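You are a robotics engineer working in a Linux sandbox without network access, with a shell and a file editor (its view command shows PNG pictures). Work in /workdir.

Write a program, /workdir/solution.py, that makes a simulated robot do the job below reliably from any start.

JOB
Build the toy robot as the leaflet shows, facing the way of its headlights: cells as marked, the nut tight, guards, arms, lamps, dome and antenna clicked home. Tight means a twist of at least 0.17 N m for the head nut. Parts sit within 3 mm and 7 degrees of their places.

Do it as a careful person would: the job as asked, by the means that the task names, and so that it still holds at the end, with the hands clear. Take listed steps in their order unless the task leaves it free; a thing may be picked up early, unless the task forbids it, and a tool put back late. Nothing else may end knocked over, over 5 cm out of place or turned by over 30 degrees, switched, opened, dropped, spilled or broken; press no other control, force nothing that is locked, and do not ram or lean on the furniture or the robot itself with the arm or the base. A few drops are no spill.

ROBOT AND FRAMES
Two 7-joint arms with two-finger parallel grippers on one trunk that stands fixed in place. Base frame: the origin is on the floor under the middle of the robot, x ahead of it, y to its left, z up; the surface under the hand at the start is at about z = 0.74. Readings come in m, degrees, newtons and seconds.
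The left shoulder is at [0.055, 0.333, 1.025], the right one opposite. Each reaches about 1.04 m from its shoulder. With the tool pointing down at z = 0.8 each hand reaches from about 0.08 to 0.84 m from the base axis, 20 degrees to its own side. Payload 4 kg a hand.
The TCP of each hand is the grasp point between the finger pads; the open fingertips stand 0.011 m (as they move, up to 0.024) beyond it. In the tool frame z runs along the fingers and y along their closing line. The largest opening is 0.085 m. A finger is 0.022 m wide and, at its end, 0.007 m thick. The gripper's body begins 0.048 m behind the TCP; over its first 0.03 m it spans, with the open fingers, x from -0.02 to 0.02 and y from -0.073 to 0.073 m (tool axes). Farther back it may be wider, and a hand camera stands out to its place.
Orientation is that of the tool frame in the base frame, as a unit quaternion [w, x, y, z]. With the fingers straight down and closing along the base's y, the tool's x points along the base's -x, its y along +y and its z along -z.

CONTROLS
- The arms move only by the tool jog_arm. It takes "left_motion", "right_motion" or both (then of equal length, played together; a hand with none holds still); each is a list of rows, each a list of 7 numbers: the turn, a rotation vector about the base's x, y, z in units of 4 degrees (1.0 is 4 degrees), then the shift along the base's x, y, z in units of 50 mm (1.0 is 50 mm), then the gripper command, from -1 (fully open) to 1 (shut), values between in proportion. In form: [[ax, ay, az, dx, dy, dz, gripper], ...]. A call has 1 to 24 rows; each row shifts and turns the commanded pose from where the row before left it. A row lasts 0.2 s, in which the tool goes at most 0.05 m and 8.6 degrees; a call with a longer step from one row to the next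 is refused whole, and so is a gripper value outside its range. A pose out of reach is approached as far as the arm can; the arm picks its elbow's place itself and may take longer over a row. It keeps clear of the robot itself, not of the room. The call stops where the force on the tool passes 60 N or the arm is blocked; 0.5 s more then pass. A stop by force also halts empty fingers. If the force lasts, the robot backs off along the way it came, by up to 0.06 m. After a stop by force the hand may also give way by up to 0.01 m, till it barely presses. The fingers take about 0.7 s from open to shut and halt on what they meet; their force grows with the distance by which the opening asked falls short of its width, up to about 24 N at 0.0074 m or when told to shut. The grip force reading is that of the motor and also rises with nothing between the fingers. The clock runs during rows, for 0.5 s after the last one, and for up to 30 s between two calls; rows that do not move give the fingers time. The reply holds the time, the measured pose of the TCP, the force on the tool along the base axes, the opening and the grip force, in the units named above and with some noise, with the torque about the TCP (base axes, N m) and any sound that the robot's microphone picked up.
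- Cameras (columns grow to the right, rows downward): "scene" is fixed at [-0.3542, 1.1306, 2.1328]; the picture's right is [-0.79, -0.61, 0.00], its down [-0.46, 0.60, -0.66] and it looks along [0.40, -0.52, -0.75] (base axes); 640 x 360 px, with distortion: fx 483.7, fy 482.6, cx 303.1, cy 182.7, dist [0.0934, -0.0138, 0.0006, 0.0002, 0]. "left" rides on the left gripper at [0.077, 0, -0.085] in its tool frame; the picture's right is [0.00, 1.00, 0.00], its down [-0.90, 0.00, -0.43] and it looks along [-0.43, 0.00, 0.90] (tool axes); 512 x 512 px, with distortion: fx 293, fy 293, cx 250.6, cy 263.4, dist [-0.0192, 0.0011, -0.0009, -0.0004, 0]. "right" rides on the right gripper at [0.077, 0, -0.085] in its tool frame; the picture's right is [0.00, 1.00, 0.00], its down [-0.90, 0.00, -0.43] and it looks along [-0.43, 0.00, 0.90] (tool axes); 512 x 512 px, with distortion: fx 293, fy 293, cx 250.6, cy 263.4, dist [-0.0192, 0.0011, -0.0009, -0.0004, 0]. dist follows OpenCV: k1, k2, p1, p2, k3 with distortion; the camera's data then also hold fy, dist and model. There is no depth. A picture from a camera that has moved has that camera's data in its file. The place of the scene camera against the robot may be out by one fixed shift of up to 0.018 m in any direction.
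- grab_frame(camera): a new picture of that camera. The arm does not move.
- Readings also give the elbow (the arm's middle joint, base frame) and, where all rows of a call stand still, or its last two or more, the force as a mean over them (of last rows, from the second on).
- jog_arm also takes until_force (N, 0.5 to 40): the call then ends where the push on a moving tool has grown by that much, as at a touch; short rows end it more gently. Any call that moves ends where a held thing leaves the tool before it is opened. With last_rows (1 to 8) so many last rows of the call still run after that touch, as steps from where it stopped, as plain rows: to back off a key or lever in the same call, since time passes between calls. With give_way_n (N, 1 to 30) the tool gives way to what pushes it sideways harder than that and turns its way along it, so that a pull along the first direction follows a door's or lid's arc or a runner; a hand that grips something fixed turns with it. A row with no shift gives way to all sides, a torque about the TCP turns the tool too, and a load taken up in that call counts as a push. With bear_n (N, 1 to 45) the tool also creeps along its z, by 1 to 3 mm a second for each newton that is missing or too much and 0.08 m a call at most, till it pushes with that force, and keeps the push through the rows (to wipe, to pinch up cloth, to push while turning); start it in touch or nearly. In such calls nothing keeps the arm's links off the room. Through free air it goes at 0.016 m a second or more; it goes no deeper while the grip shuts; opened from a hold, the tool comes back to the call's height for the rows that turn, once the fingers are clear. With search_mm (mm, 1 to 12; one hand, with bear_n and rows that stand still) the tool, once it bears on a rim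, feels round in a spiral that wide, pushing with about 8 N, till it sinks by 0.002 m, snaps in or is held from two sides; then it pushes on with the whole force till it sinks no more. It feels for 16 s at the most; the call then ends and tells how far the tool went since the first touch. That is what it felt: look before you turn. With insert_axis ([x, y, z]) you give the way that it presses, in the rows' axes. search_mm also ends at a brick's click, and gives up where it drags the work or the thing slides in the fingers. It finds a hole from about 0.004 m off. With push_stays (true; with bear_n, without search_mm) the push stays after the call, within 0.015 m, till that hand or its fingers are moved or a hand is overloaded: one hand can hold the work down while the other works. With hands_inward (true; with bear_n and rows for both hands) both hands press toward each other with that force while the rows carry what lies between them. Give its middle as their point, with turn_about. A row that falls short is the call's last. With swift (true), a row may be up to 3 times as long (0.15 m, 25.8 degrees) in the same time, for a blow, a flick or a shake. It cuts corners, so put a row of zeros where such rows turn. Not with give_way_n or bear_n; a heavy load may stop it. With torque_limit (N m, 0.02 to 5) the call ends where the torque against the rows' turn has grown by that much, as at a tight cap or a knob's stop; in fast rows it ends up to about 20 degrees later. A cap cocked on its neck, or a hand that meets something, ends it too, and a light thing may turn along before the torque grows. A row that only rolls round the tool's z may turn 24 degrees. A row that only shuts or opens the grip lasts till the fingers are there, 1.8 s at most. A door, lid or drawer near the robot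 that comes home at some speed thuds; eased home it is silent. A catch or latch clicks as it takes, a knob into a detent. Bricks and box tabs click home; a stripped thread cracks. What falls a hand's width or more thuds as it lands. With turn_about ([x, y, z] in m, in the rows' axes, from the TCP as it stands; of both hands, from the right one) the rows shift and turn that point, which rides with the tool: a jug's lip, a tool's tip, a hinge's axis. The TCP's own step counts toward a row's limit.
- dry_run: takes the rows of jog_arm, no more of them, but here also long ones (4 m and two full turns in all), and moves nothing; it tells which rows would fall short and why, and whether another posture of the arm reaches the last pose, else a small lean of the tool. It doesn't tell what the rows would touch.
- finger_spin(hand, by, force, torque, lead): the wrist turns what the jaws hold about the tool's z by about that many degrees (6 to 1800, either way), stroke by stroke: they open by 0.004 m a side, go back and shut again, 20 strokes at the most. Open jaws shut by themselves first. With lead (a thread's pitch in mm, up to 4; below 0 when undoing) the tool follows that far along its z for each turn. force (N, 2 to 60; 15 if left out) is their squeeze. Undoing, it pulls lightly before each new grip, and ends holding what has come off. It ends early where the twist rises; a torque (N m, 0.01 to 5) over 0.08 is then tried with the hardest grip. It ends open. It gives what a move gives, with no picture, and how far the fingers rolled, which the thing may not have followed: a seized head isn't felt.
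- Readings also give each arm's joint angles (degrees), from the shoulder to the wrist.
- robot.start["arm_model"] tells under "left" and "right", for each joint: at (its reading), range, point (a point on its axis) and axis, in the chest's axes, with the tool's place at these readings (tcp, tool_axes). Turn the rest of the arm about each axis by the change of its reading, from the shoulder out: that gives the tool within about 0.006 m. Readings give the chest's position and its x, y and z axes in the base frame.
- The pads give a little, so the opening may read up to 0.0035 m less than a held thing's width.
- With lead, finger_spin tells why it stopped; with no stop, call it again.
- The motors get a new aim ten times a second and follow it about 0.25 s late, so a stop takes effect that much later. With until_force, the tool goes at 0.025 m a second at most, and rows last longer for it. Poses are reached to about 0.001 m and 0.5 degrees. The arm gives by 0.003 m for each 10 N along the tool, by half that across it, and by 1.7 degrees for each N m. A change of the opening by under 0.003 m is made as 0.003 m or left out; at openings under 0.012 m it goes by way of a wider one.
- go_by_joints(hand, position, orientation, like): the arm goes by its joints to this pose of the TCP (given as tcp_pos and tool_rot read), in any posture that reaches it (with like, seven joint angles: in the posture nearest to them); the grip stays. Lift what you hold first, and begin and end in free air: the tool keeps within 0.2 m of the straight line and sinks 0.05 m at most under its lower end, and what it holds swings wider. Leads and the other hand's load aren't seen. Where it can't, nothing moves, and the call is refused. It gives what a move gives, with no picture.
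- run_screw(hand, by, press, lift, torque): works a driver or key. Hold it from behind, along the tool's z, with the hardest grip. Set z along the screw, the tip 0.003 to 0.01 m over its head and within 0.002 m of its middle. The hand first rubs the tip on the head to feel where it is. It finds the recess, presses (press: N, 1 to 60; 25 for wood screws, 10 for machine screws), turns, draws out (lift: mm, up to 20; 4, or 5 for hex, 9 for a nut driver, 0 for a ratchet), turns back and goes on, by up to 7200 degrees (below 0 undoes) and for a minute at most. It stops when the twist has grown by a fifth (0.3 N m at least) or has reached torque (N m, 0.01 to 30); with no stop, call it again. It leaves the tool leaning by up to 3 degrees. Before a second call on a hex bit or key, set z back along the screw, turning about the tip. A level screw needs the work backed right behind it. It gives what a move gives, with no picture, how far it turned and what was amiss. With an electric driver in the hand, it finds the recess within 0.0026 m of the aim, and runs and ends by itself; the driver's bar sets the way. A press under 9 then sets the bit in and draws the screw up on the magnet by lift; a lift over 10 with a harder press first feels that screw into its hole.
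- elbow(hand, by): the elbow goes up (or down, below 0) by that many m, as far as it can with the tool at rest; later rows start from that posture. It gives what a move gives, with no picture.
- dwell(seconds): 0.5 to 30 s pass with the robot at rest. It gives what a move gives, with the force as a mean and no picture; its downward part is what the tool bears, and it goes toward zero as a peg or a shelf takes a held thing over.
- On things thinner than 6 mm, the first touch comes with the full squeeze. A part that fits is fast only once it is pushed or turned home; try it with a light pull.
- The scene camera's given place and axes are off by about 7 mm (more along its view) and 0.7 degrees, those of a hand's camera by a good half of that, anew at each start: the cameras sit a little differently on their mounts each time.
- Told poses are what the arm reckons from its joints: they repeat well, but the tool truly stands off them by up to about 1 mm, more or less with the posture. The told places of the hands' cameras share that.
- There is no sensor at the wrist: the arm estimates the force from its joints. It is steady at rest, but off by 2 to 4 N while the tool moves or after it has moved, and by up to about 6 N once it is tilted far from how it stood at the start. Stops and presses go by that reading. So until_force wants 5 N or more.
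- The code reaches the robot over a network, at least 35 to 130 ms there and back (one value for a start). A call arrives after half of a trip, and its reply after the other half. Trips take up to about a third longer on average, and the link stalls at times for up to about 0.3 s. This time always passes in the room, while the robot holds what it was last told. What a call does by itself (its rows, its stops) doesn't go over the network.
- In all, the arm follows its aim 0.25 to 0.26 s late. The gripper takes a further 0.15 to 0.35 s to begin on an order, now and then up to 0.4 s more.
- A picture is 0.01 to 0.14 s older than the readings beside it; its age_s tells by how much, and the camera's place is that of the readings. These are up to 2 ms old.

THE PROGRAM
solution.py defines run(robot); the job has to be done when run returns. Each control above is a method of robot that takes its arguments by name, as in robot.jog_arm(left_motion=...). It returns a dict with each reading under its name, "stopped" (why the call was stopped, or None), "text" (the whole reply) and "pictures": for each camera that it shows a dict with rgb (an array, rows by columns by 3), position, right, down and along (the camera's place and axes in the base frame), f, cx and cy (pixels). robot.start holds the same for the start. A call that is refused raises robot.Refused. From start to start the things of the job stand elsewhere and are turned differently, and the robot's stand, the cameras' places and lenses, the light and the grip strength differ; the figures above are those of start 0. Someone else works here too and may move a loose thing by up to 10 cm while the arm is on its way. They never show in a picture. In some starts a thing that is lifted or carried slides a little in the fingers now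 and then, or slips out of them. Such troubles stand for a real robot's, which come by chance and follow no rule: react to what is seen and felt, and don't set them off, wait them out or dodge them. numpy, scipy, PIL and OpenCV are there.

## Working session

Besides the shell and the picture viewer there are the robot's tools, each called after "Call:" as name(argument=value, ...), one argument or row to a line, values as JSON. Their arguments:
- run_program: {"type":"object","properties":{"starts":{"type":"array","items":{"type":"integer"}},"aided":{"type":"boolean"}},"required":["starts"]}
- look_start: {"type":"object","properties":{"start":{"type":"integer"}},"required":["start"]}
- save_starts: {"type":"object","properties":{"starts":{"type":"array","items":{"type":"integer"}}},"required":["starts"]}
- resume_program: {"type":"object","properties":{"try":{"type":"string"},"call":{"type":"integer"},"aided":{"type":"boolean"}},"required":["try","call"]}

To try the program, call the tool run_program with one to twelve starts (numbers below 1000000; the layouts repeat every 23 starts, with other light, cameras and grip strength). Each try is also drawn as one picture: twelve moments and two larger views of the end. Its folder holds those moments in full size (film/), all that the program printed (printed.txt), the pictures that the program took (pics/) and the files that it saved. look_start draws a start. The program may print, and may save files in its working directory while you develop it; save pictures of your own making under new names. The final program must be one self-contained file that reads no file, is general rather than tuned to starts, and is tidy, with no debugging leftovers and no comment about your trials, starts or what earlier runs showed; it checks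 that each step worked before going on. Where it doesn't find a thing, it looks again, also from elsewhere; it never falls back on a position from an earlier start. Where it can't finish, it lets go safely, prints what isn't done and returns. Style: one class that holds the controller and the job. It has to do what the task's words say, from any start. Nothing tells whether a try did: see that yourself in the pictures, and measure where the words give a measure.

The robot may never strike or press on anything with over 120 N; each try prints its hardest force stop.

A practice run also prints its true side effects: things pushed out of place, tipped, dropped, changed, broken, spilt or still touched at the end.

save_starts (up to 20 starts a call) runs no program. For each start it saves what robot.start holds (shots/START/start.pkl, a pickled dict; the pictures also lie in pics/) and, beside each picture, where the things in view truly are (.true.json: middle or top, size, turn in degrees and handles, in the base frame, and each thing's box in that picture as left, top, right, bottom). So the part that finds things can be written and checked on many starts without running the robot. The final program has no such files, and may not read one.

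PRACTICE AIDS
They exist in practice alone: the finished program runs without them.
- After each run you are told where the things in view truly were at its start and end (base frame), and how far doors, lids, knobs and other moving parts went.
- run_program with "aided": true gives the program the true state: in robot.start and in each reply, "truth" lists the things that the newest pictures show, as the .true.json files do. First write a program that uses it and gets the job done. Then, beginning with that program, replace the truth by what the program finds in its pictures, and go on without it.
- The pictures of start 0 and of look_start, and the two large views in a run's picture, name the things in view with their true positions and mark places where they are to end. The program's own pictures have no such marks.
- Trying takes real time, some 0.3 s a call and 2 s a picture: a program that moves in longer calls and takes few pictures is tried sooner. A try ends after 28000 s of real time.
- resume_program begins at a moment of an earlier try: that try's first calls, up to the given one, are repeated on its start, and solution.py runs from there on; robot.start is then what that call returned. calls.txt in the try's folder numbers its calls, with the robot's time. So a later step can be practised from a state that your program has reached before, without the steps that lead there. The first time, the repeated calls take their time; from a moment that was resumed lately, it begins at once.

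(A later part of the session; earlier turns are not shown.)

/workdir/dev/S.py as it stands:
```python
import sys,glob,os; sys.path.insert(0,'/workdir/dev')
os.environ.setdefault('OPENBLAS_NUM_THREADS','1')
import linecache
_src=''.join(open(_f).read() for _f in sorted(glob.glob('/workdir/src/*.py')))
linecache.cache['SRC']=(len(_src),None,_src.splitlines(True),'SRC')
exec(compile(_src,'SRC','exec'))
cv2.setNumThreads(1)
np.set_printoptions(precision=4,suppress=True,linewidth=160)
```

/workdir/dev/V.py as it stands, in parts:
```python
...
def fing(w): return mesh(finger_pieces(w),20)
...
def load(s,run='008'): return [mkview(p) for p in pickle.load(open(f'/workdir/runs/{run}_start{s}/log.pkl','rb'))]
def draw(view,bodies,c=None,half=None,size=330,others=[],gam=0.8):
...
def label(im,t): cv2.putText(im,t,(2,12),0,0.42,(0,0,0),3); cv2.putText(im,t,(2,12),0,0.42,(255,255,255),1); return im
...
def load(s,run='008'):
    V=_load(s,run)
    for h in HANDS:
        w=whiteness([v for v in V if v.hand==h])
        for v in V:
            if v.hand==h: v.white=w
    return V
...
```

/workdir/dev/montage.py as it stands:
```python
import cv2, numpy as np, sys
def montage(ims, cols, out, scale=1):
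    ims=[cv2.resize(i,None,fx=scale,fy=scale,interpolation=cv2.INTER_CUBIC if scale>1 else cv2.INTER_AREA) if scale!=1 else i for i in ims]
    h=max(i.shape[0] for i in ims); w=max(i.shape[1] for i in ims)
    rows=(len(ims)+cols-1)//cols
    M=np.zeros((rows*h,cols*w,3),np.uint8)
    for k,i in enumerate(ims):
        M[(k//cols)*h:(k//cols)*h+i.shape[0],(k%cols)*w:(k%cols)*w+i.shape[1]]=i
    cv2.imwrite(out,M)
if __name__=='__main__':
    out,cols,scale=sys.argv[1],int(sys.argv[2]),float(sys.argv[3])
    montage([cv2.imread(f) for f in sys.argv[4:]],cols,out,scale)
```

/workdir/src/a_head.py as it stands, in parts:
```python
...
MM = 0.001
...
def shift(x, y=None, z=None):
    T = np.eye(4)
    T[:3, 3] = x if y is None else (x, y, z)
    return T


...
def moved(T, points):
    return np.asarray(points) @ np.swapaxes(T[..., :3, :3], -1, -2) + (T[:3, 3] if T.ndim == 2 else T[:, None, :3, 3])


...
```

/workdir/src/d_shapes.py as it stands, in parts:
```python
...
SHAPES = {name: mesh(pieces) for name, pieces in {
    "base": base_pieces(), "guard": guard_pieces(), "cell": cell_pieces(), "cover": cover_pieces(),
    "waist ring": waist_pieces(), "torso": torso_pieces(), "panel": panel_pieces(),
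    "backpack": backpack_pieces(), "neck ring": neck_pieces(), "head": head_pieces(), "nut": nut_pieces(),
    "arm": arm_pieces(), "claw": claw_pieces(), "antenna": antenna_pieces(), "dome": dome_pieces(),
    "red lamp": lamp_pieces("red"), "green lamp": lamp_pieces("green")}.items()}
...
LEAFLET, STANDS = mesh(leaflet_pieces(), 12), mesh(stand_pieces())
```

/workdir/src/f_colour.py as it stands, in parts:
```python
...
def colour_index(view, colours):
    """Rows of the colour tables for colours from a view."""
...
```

View /workdir/runs/011_start80/film.png

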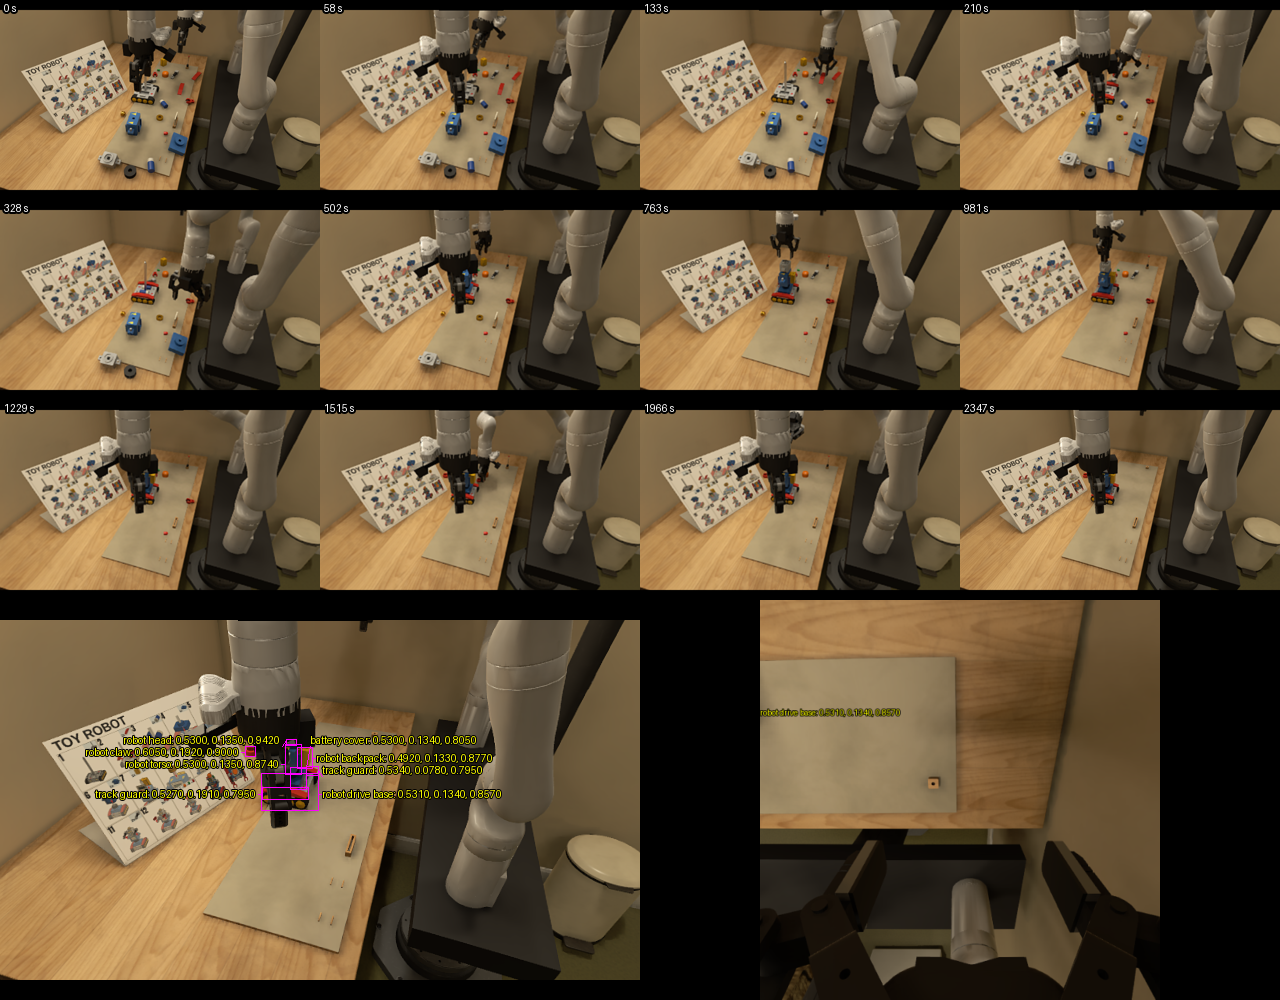

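```bash
cd /workdir; cat > dev/vw.py <<'E'
from V import *
import glob,sys
def rdir(run): return glob.glob(f'/workdir/runs/*{run}')[-1] if not str(run).isdigit() else sorted(glob.glob(f'/workdir/runs/*_start{run}'))[-1]
def loadv(run,n,tag='*'):
    run=rdir(run)
    f=sorted(glob.glob(f'{run}/v{n:03d}_{tag}.pkl'))[0]; d=pickle.load(open(f,'rb'))
    v=Record(image=cv2.imread(f'{run}/v{n:03d}.png')[:,:,::-1].copy(),camera=d['camera'],tool=d['tool'],focal=d['focal'],centre=d['centre'],white=d['white'],hand=d['hand'],fingers=fing(round(d['width'],4)),slack=5e-5,width=d['width'],n=n)
    v.tones=colour_index(v,v.image).astype(np.int32); v.tag=d['tag']; v.parts=d['parts']; v.mat=d['fixtures'][-1] if d['fixtures'] else None; v.fix=[(LEAFLET,d['fixtures'][0]),(STANDS,v.mat)] if d['fixtures'] else []
    v.focus=[(n,T) for n,T,f in d['parts'] if f]; v.others=[(SHAPES[n],T) for n,T,f in d['parts'] if not f]; v.toy=d.get('toy')
    return v
def show(run,n,half=None,size=400,at=None,plain=False,c=None,gam=0.7):
    v=loadv(run,n); name,T=v.focus[0] if v.focus else ('nut',shift(c if c is not None else moved(v.tool,(0,0,.06)))); sh=SHAPES[name]
    if not v.focus: plain=True; half=half or .05
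    c=moved(T,sh.centre if at is None else np.array(at)*MM) if c is None else np.array(c)
    near=[(s,U) for s,U in v.others if np.linalg.norm(moved(U,s.centre)-c)<s.radius+(half or sh.radius)]
    im=draw(v,[(sh,T if not plain else shift(0,0,5)@T)]+([] if plain else near),c,half or sh.radius*1.4,size,gam=gam)
    return label(im,f'{run} v{n} {v.tag}')
def sheet(ims,name='a',cols=3):
    ims=ims+[ims[0]*0]*(-len(ims)%cols)
    cv2.imwrite(f'/workdir/view/{name}.png',np.vstack([np.hstack(ims[i:i+cols]) for i in range(0,len(ims),cols)]))
if __name__=='__main__':
    # vw.py run:n,n,n[p] ...   p = plain
    ims=[]; size=400; cols=4
    for a in sys.argv[1:]:
        if a.startswith('size='): size=int(a[5:]); cols=1600//size; continue
        run,ns=a.split(':')
        for n in ns.split(','): ims.append(show(run,int(n.rstrip('p')),plain=n.endswith('p'),size=size))
    sheet(ims,'a',min(cols,len(ims)))
E
dev/py vw.py 69:42,43,44,62 81:53,54,55,56,61,63,64,64p
```

```text
(no output)
```

View /workdir/view/a.png

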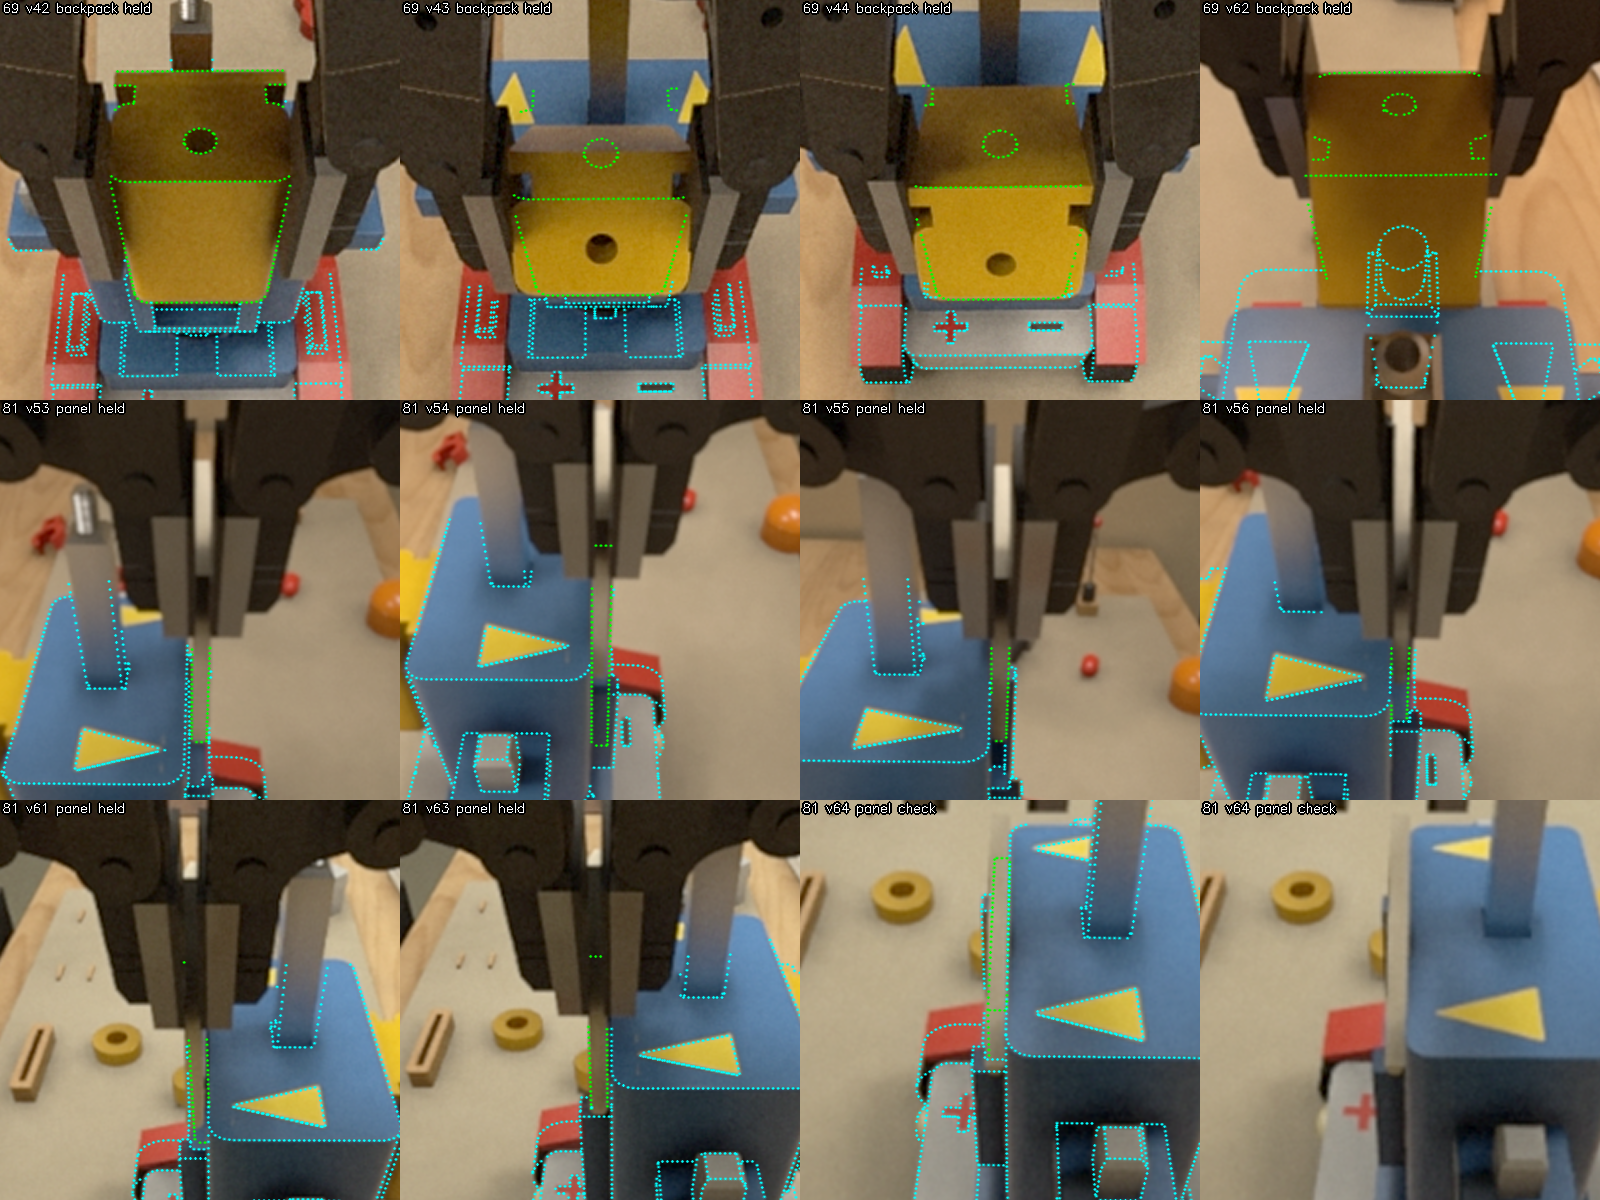

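```bash
cd /workdir; dev/py vw.py size=266 81:146,147,148,149,151,152,153,155,156,159,160,161 80:124,125,128,129,130,131,132,134,139,140,141,142 80:64,65,68,69,70,73,74,77,78,159,160,164
```

```text
(no output)
```

View /workdir/view/a.png

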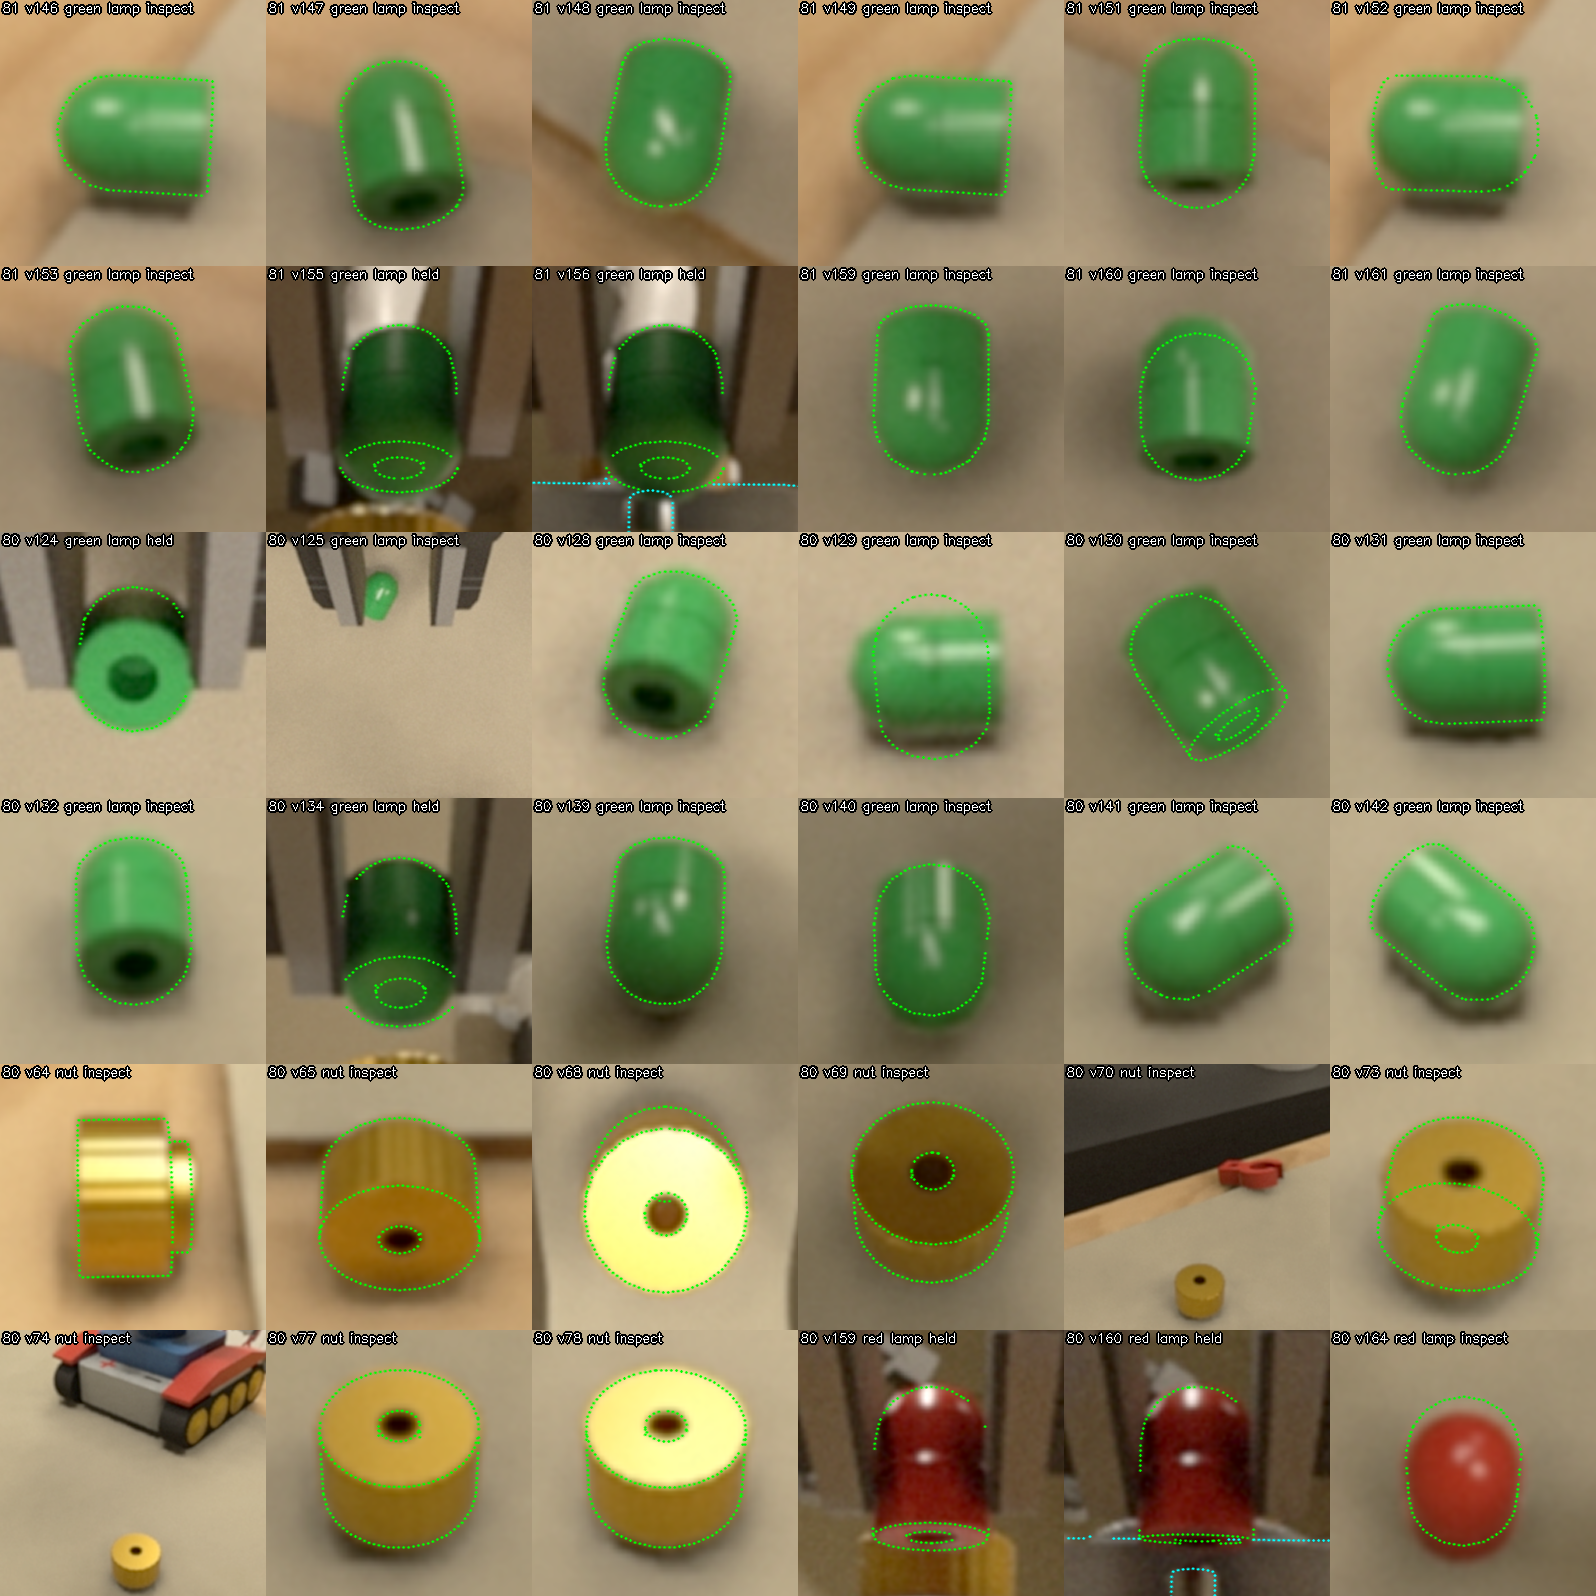

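```bash
cd /workdir; dev/py vw.py size=320 81:71,72,73,87,102,120 80:28,55,57,61,83,84,93,95,97,99,116,121,165,172; grep -A32 "== head  #9[0-9][0-9]" runs/011_start81/log.txt | cut -c1-150 | head -60
```

```text
== head  #957 t=1300 cpu=101
  SET DOWN head [0.46 0.25 0.75]
    v113 held [0.1 -0.0 10.4 | 0.3 0.2 0.4] m=0.56 n=550
    v114 inspect [-0.5 -0.3 0.0 | 0.1 -0.2 0.1] m=0.78 lead 1.00 merit 0.96
    study head
    v115 inspect [1.2 0.6 0.1 | -0.3 -0.2 -0.2] m=0.88 lead 2.05 merit 0.86
  take head left cost 1.1 lean 18/18 open 57 at [0.46 0.25 0.75] up 1->0 tip [-0. -2. 13.]
    v116 inspect [-1.3 -1.8 0.1 | 0.1 0.2 0.2] m=0.77 lead 2.04 merit 0.82
  taken w=46.1/46.0
    v117 held [0.8 0.0 3.1 | 0.1 -0.8 0.1] m=0.45 n=477
    v117 toy [0.2 0.3 -0.5 | 0.2 0.0 -0.4] m=0.58 
    v118 held [0.8 0.1 4.7 | -0.1 -0.3 -0.1] m=0.36 n=473
    v118 toy [0.2 -0.2 -1.1 | 0.1 0.2 0.2] m=0.59 
  lowered to 1.4 peck [0. 0. 0.] F [0.5 2.9 3.6]
    v119 toy [0.0 -0.0 -0.1 | -0.1 -0.0 0.0] m=0.61 
  v119 CHECK head True fast=False [0.0 0.2 1.5 | -0.3 -0.1 0.1] m=0.63 share 0.97 ev 6376
== nut  #1011 t=1382 cpu=106
  take nut right cost 1.3 lean 1/0 open 36 at [0.38 0.15 0.75] up 1->0 tip [0. 0. 8.]
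    v120 inspect [-0.5 -0.6 -0.0 | -0.6 -0.1 -0.0] m=0.85 lead 1.66 merit 0.90
  taken w=25.0/24.6
    v121 held [-1.3 -0.2 -0.3 | 0.3 -1.5 -0.5] m=0.50 n=233
    v121 toy [-0.5 0.5 0.8 | -0.1 0.1 -0.3] m=0.67 parent [-0.1 0.1 -0.1 | 0.2 -0.2 0.2] m=0.70
    v122 held [0.4 0.0 -0.6 | 0.0 0.1 -0.4] m=0.51 n=228
    v122 toy [-0.2 -0.4 0.1 | -0.0 0.1 -0.1] m=0.68 parent [-0.2 -0.0 -0.2 | -0.0 0.6 -0.3] m=0.67
      #1038 t=1424 jog_arm {'until_force': 6} row 5 (right hand): touch F=[-0.4  0.5  0. ] z=995.1 w=24.3 | 
  lowered to 6.2 peck [0. 0. 0.] F [-0.4  0.5 -0.5]
      #1040 t=1426 jog_arm {'bear_n': 5, 'torque_limit': 0.15} row 3 (right hand): the torque grew by the amount asked; the commanded pose is now the 
      #1042 t=1489 finger_spin {'hand': 'right', 'by': 720, 'lead': 1.0, 'torque': 0.25, 'force': 20}  F=[ 0.4 -0.1 -0.5] z=994.3 w=37.1 | fingers rol
      #1043 t=1550 finger_spin {'hand': 'right', 'by': 720, 'lead': 1.0, 'torque': 0.25, 'force': 20}  F=[-0.4  0.2 -1.1] z=992.8 w=37.1 | fingers rol
      #1044 t=1612 finger_spin {'hand': 'right', 'by': 720, 'lead': 1.0, 'torque': 0.25, 'force': 20}  F=[-0.4  0.3 -1.5] z=992.3 w=37.1 | fingers rol
      #1045 t=1624 finger_spin {'hand': 'right', 'by': 720, 'lead': 1.0, 'torque': 0.25, 'force': 20} the twist at the wrist rose to the torque asked 
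    v123 toy [-0.9 0.1 -0.0 | -0.0 0.1 -0.4] m=0.66 parent [0.2 -0.1 -0.3 | -0.1 -0.2 -0.2] m=0.71
  v123 CHECK nut True fast=True [0.3 -0.3 -0.8 | -0.2 0.6 0.0] m=0.66 share 1.00 ev 1057
```

View /workdir/view/a.png

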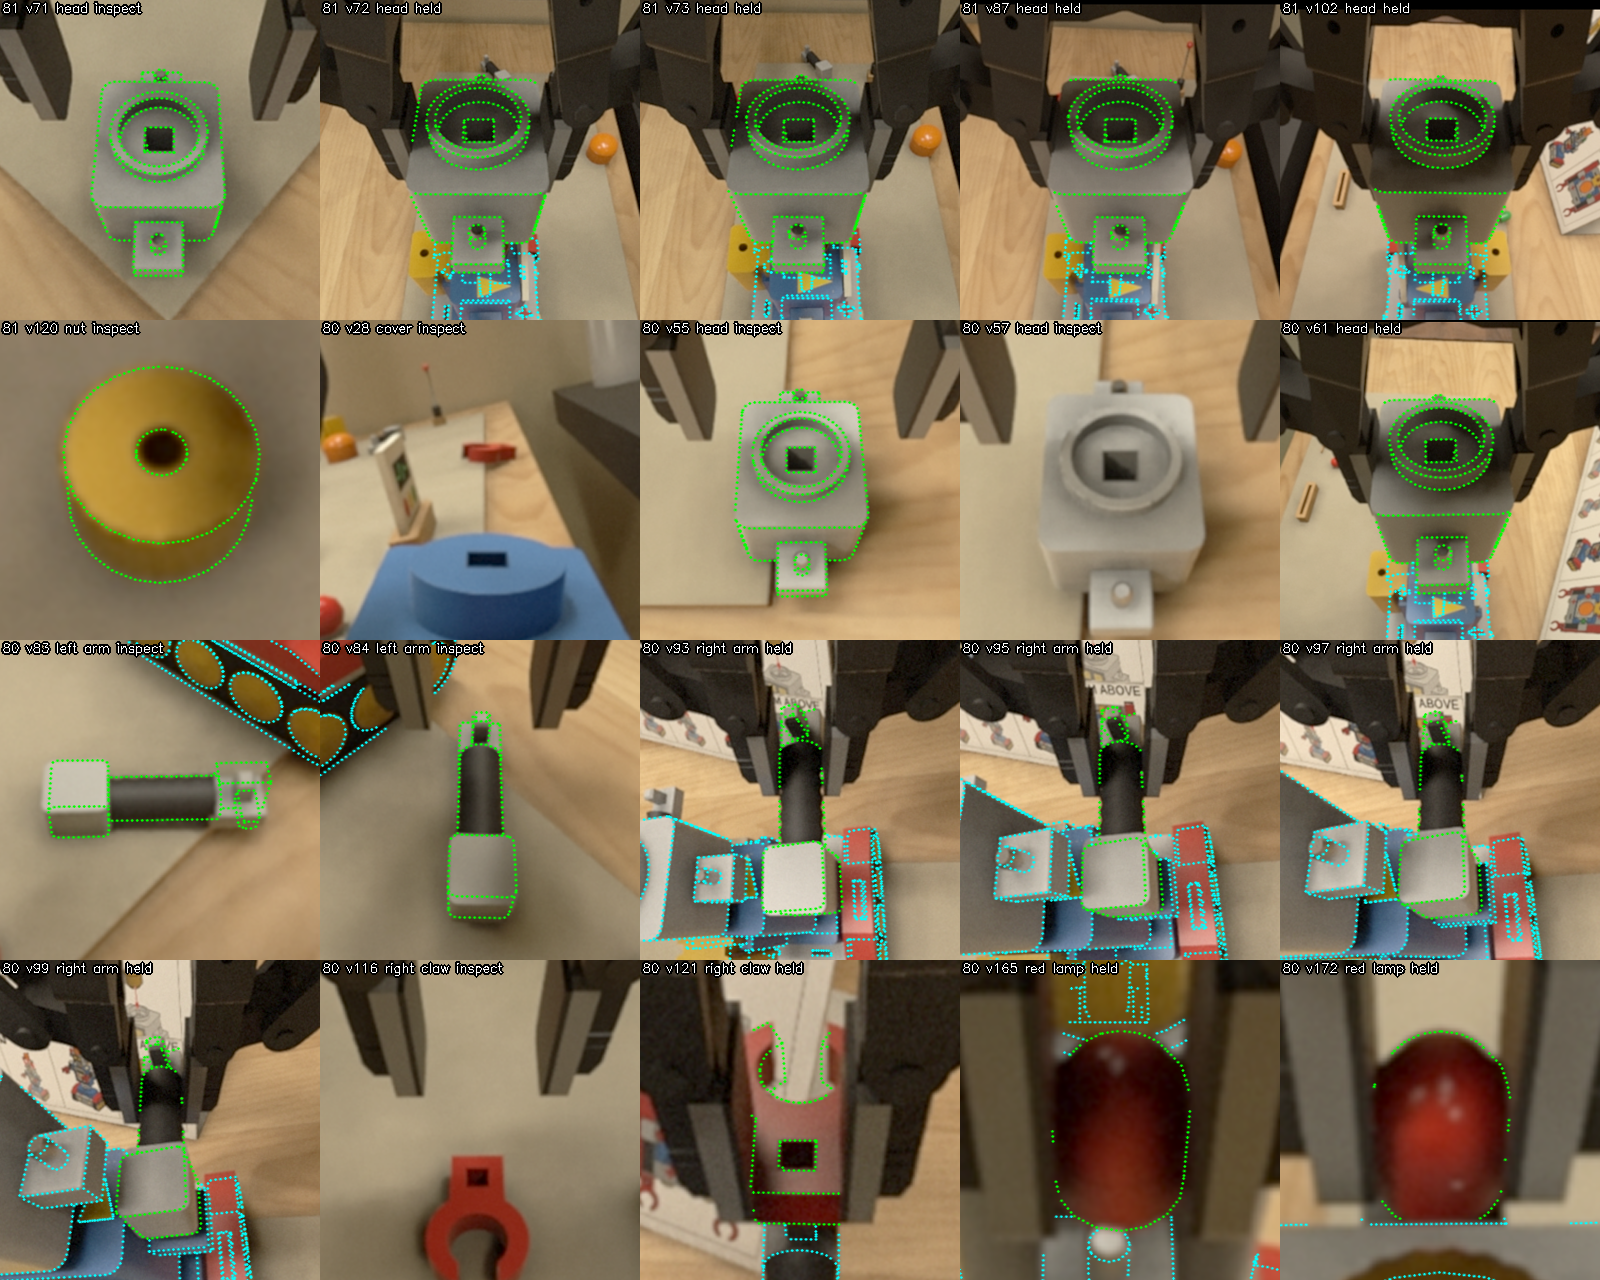

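```bash
cd /workdir; wc -l src/* dev/*.py; ls runs | tail -20
```

```text
   116 src/a_head.py
    91 src/b_kin.py
   123 src/c_mesh.py
   177 src/d_shapes.py
   106 src/e_render.py
    81 src/f_colour.py
   133 src/g_fit.py
   278 src/h_find.py
   417 src/i_room.py
   643 src/j_job.py
     8 dev/S.py
    36 dev/V.py
    42 dev/X.py
    42 dev/ba.py
     7 dev/build.py
    36 dev/c1.py
    16 dev/cmp.py
    10 dev/crops.py
    38 dev/d1.py
   138 dev/dbg.py
    88 dev/dims.py
    15 dev/dims0.py
    71 dev/dims2.py
    20 dev/geo.py
    36 dev/gmm.py
    23 dev/ikfit.py
    37 dev/lab.py
    29 dev/lab2.py
    23 dev/lg.py
    32 dev/lib.py
    12 dev/montage.py
    21 dev/orth2.py
    18 dev/ortho.py
    37 dev/p1.py
    25 dev/p2.py
    32 dev/p3.py
    15 dev/plotc.py
    23 dev/r1.py
    18 dev/t1.py
    11 dev/t2.py
     3 dev/t3.py
     9 dev/tab.py
    10 dev/tpl.py
     5 dev/tr.py
    28 dev/vw.py
  3179 total
008_start12
008_start14
008_start16
008_start2
008_start20
008_start3
008_start6
008_start7
008_start9
009_start12
009_start9
010_start32
010_start35
010_start48
010_start51
010_start53
010_start57
011_start69
011_start80
011_start81
```

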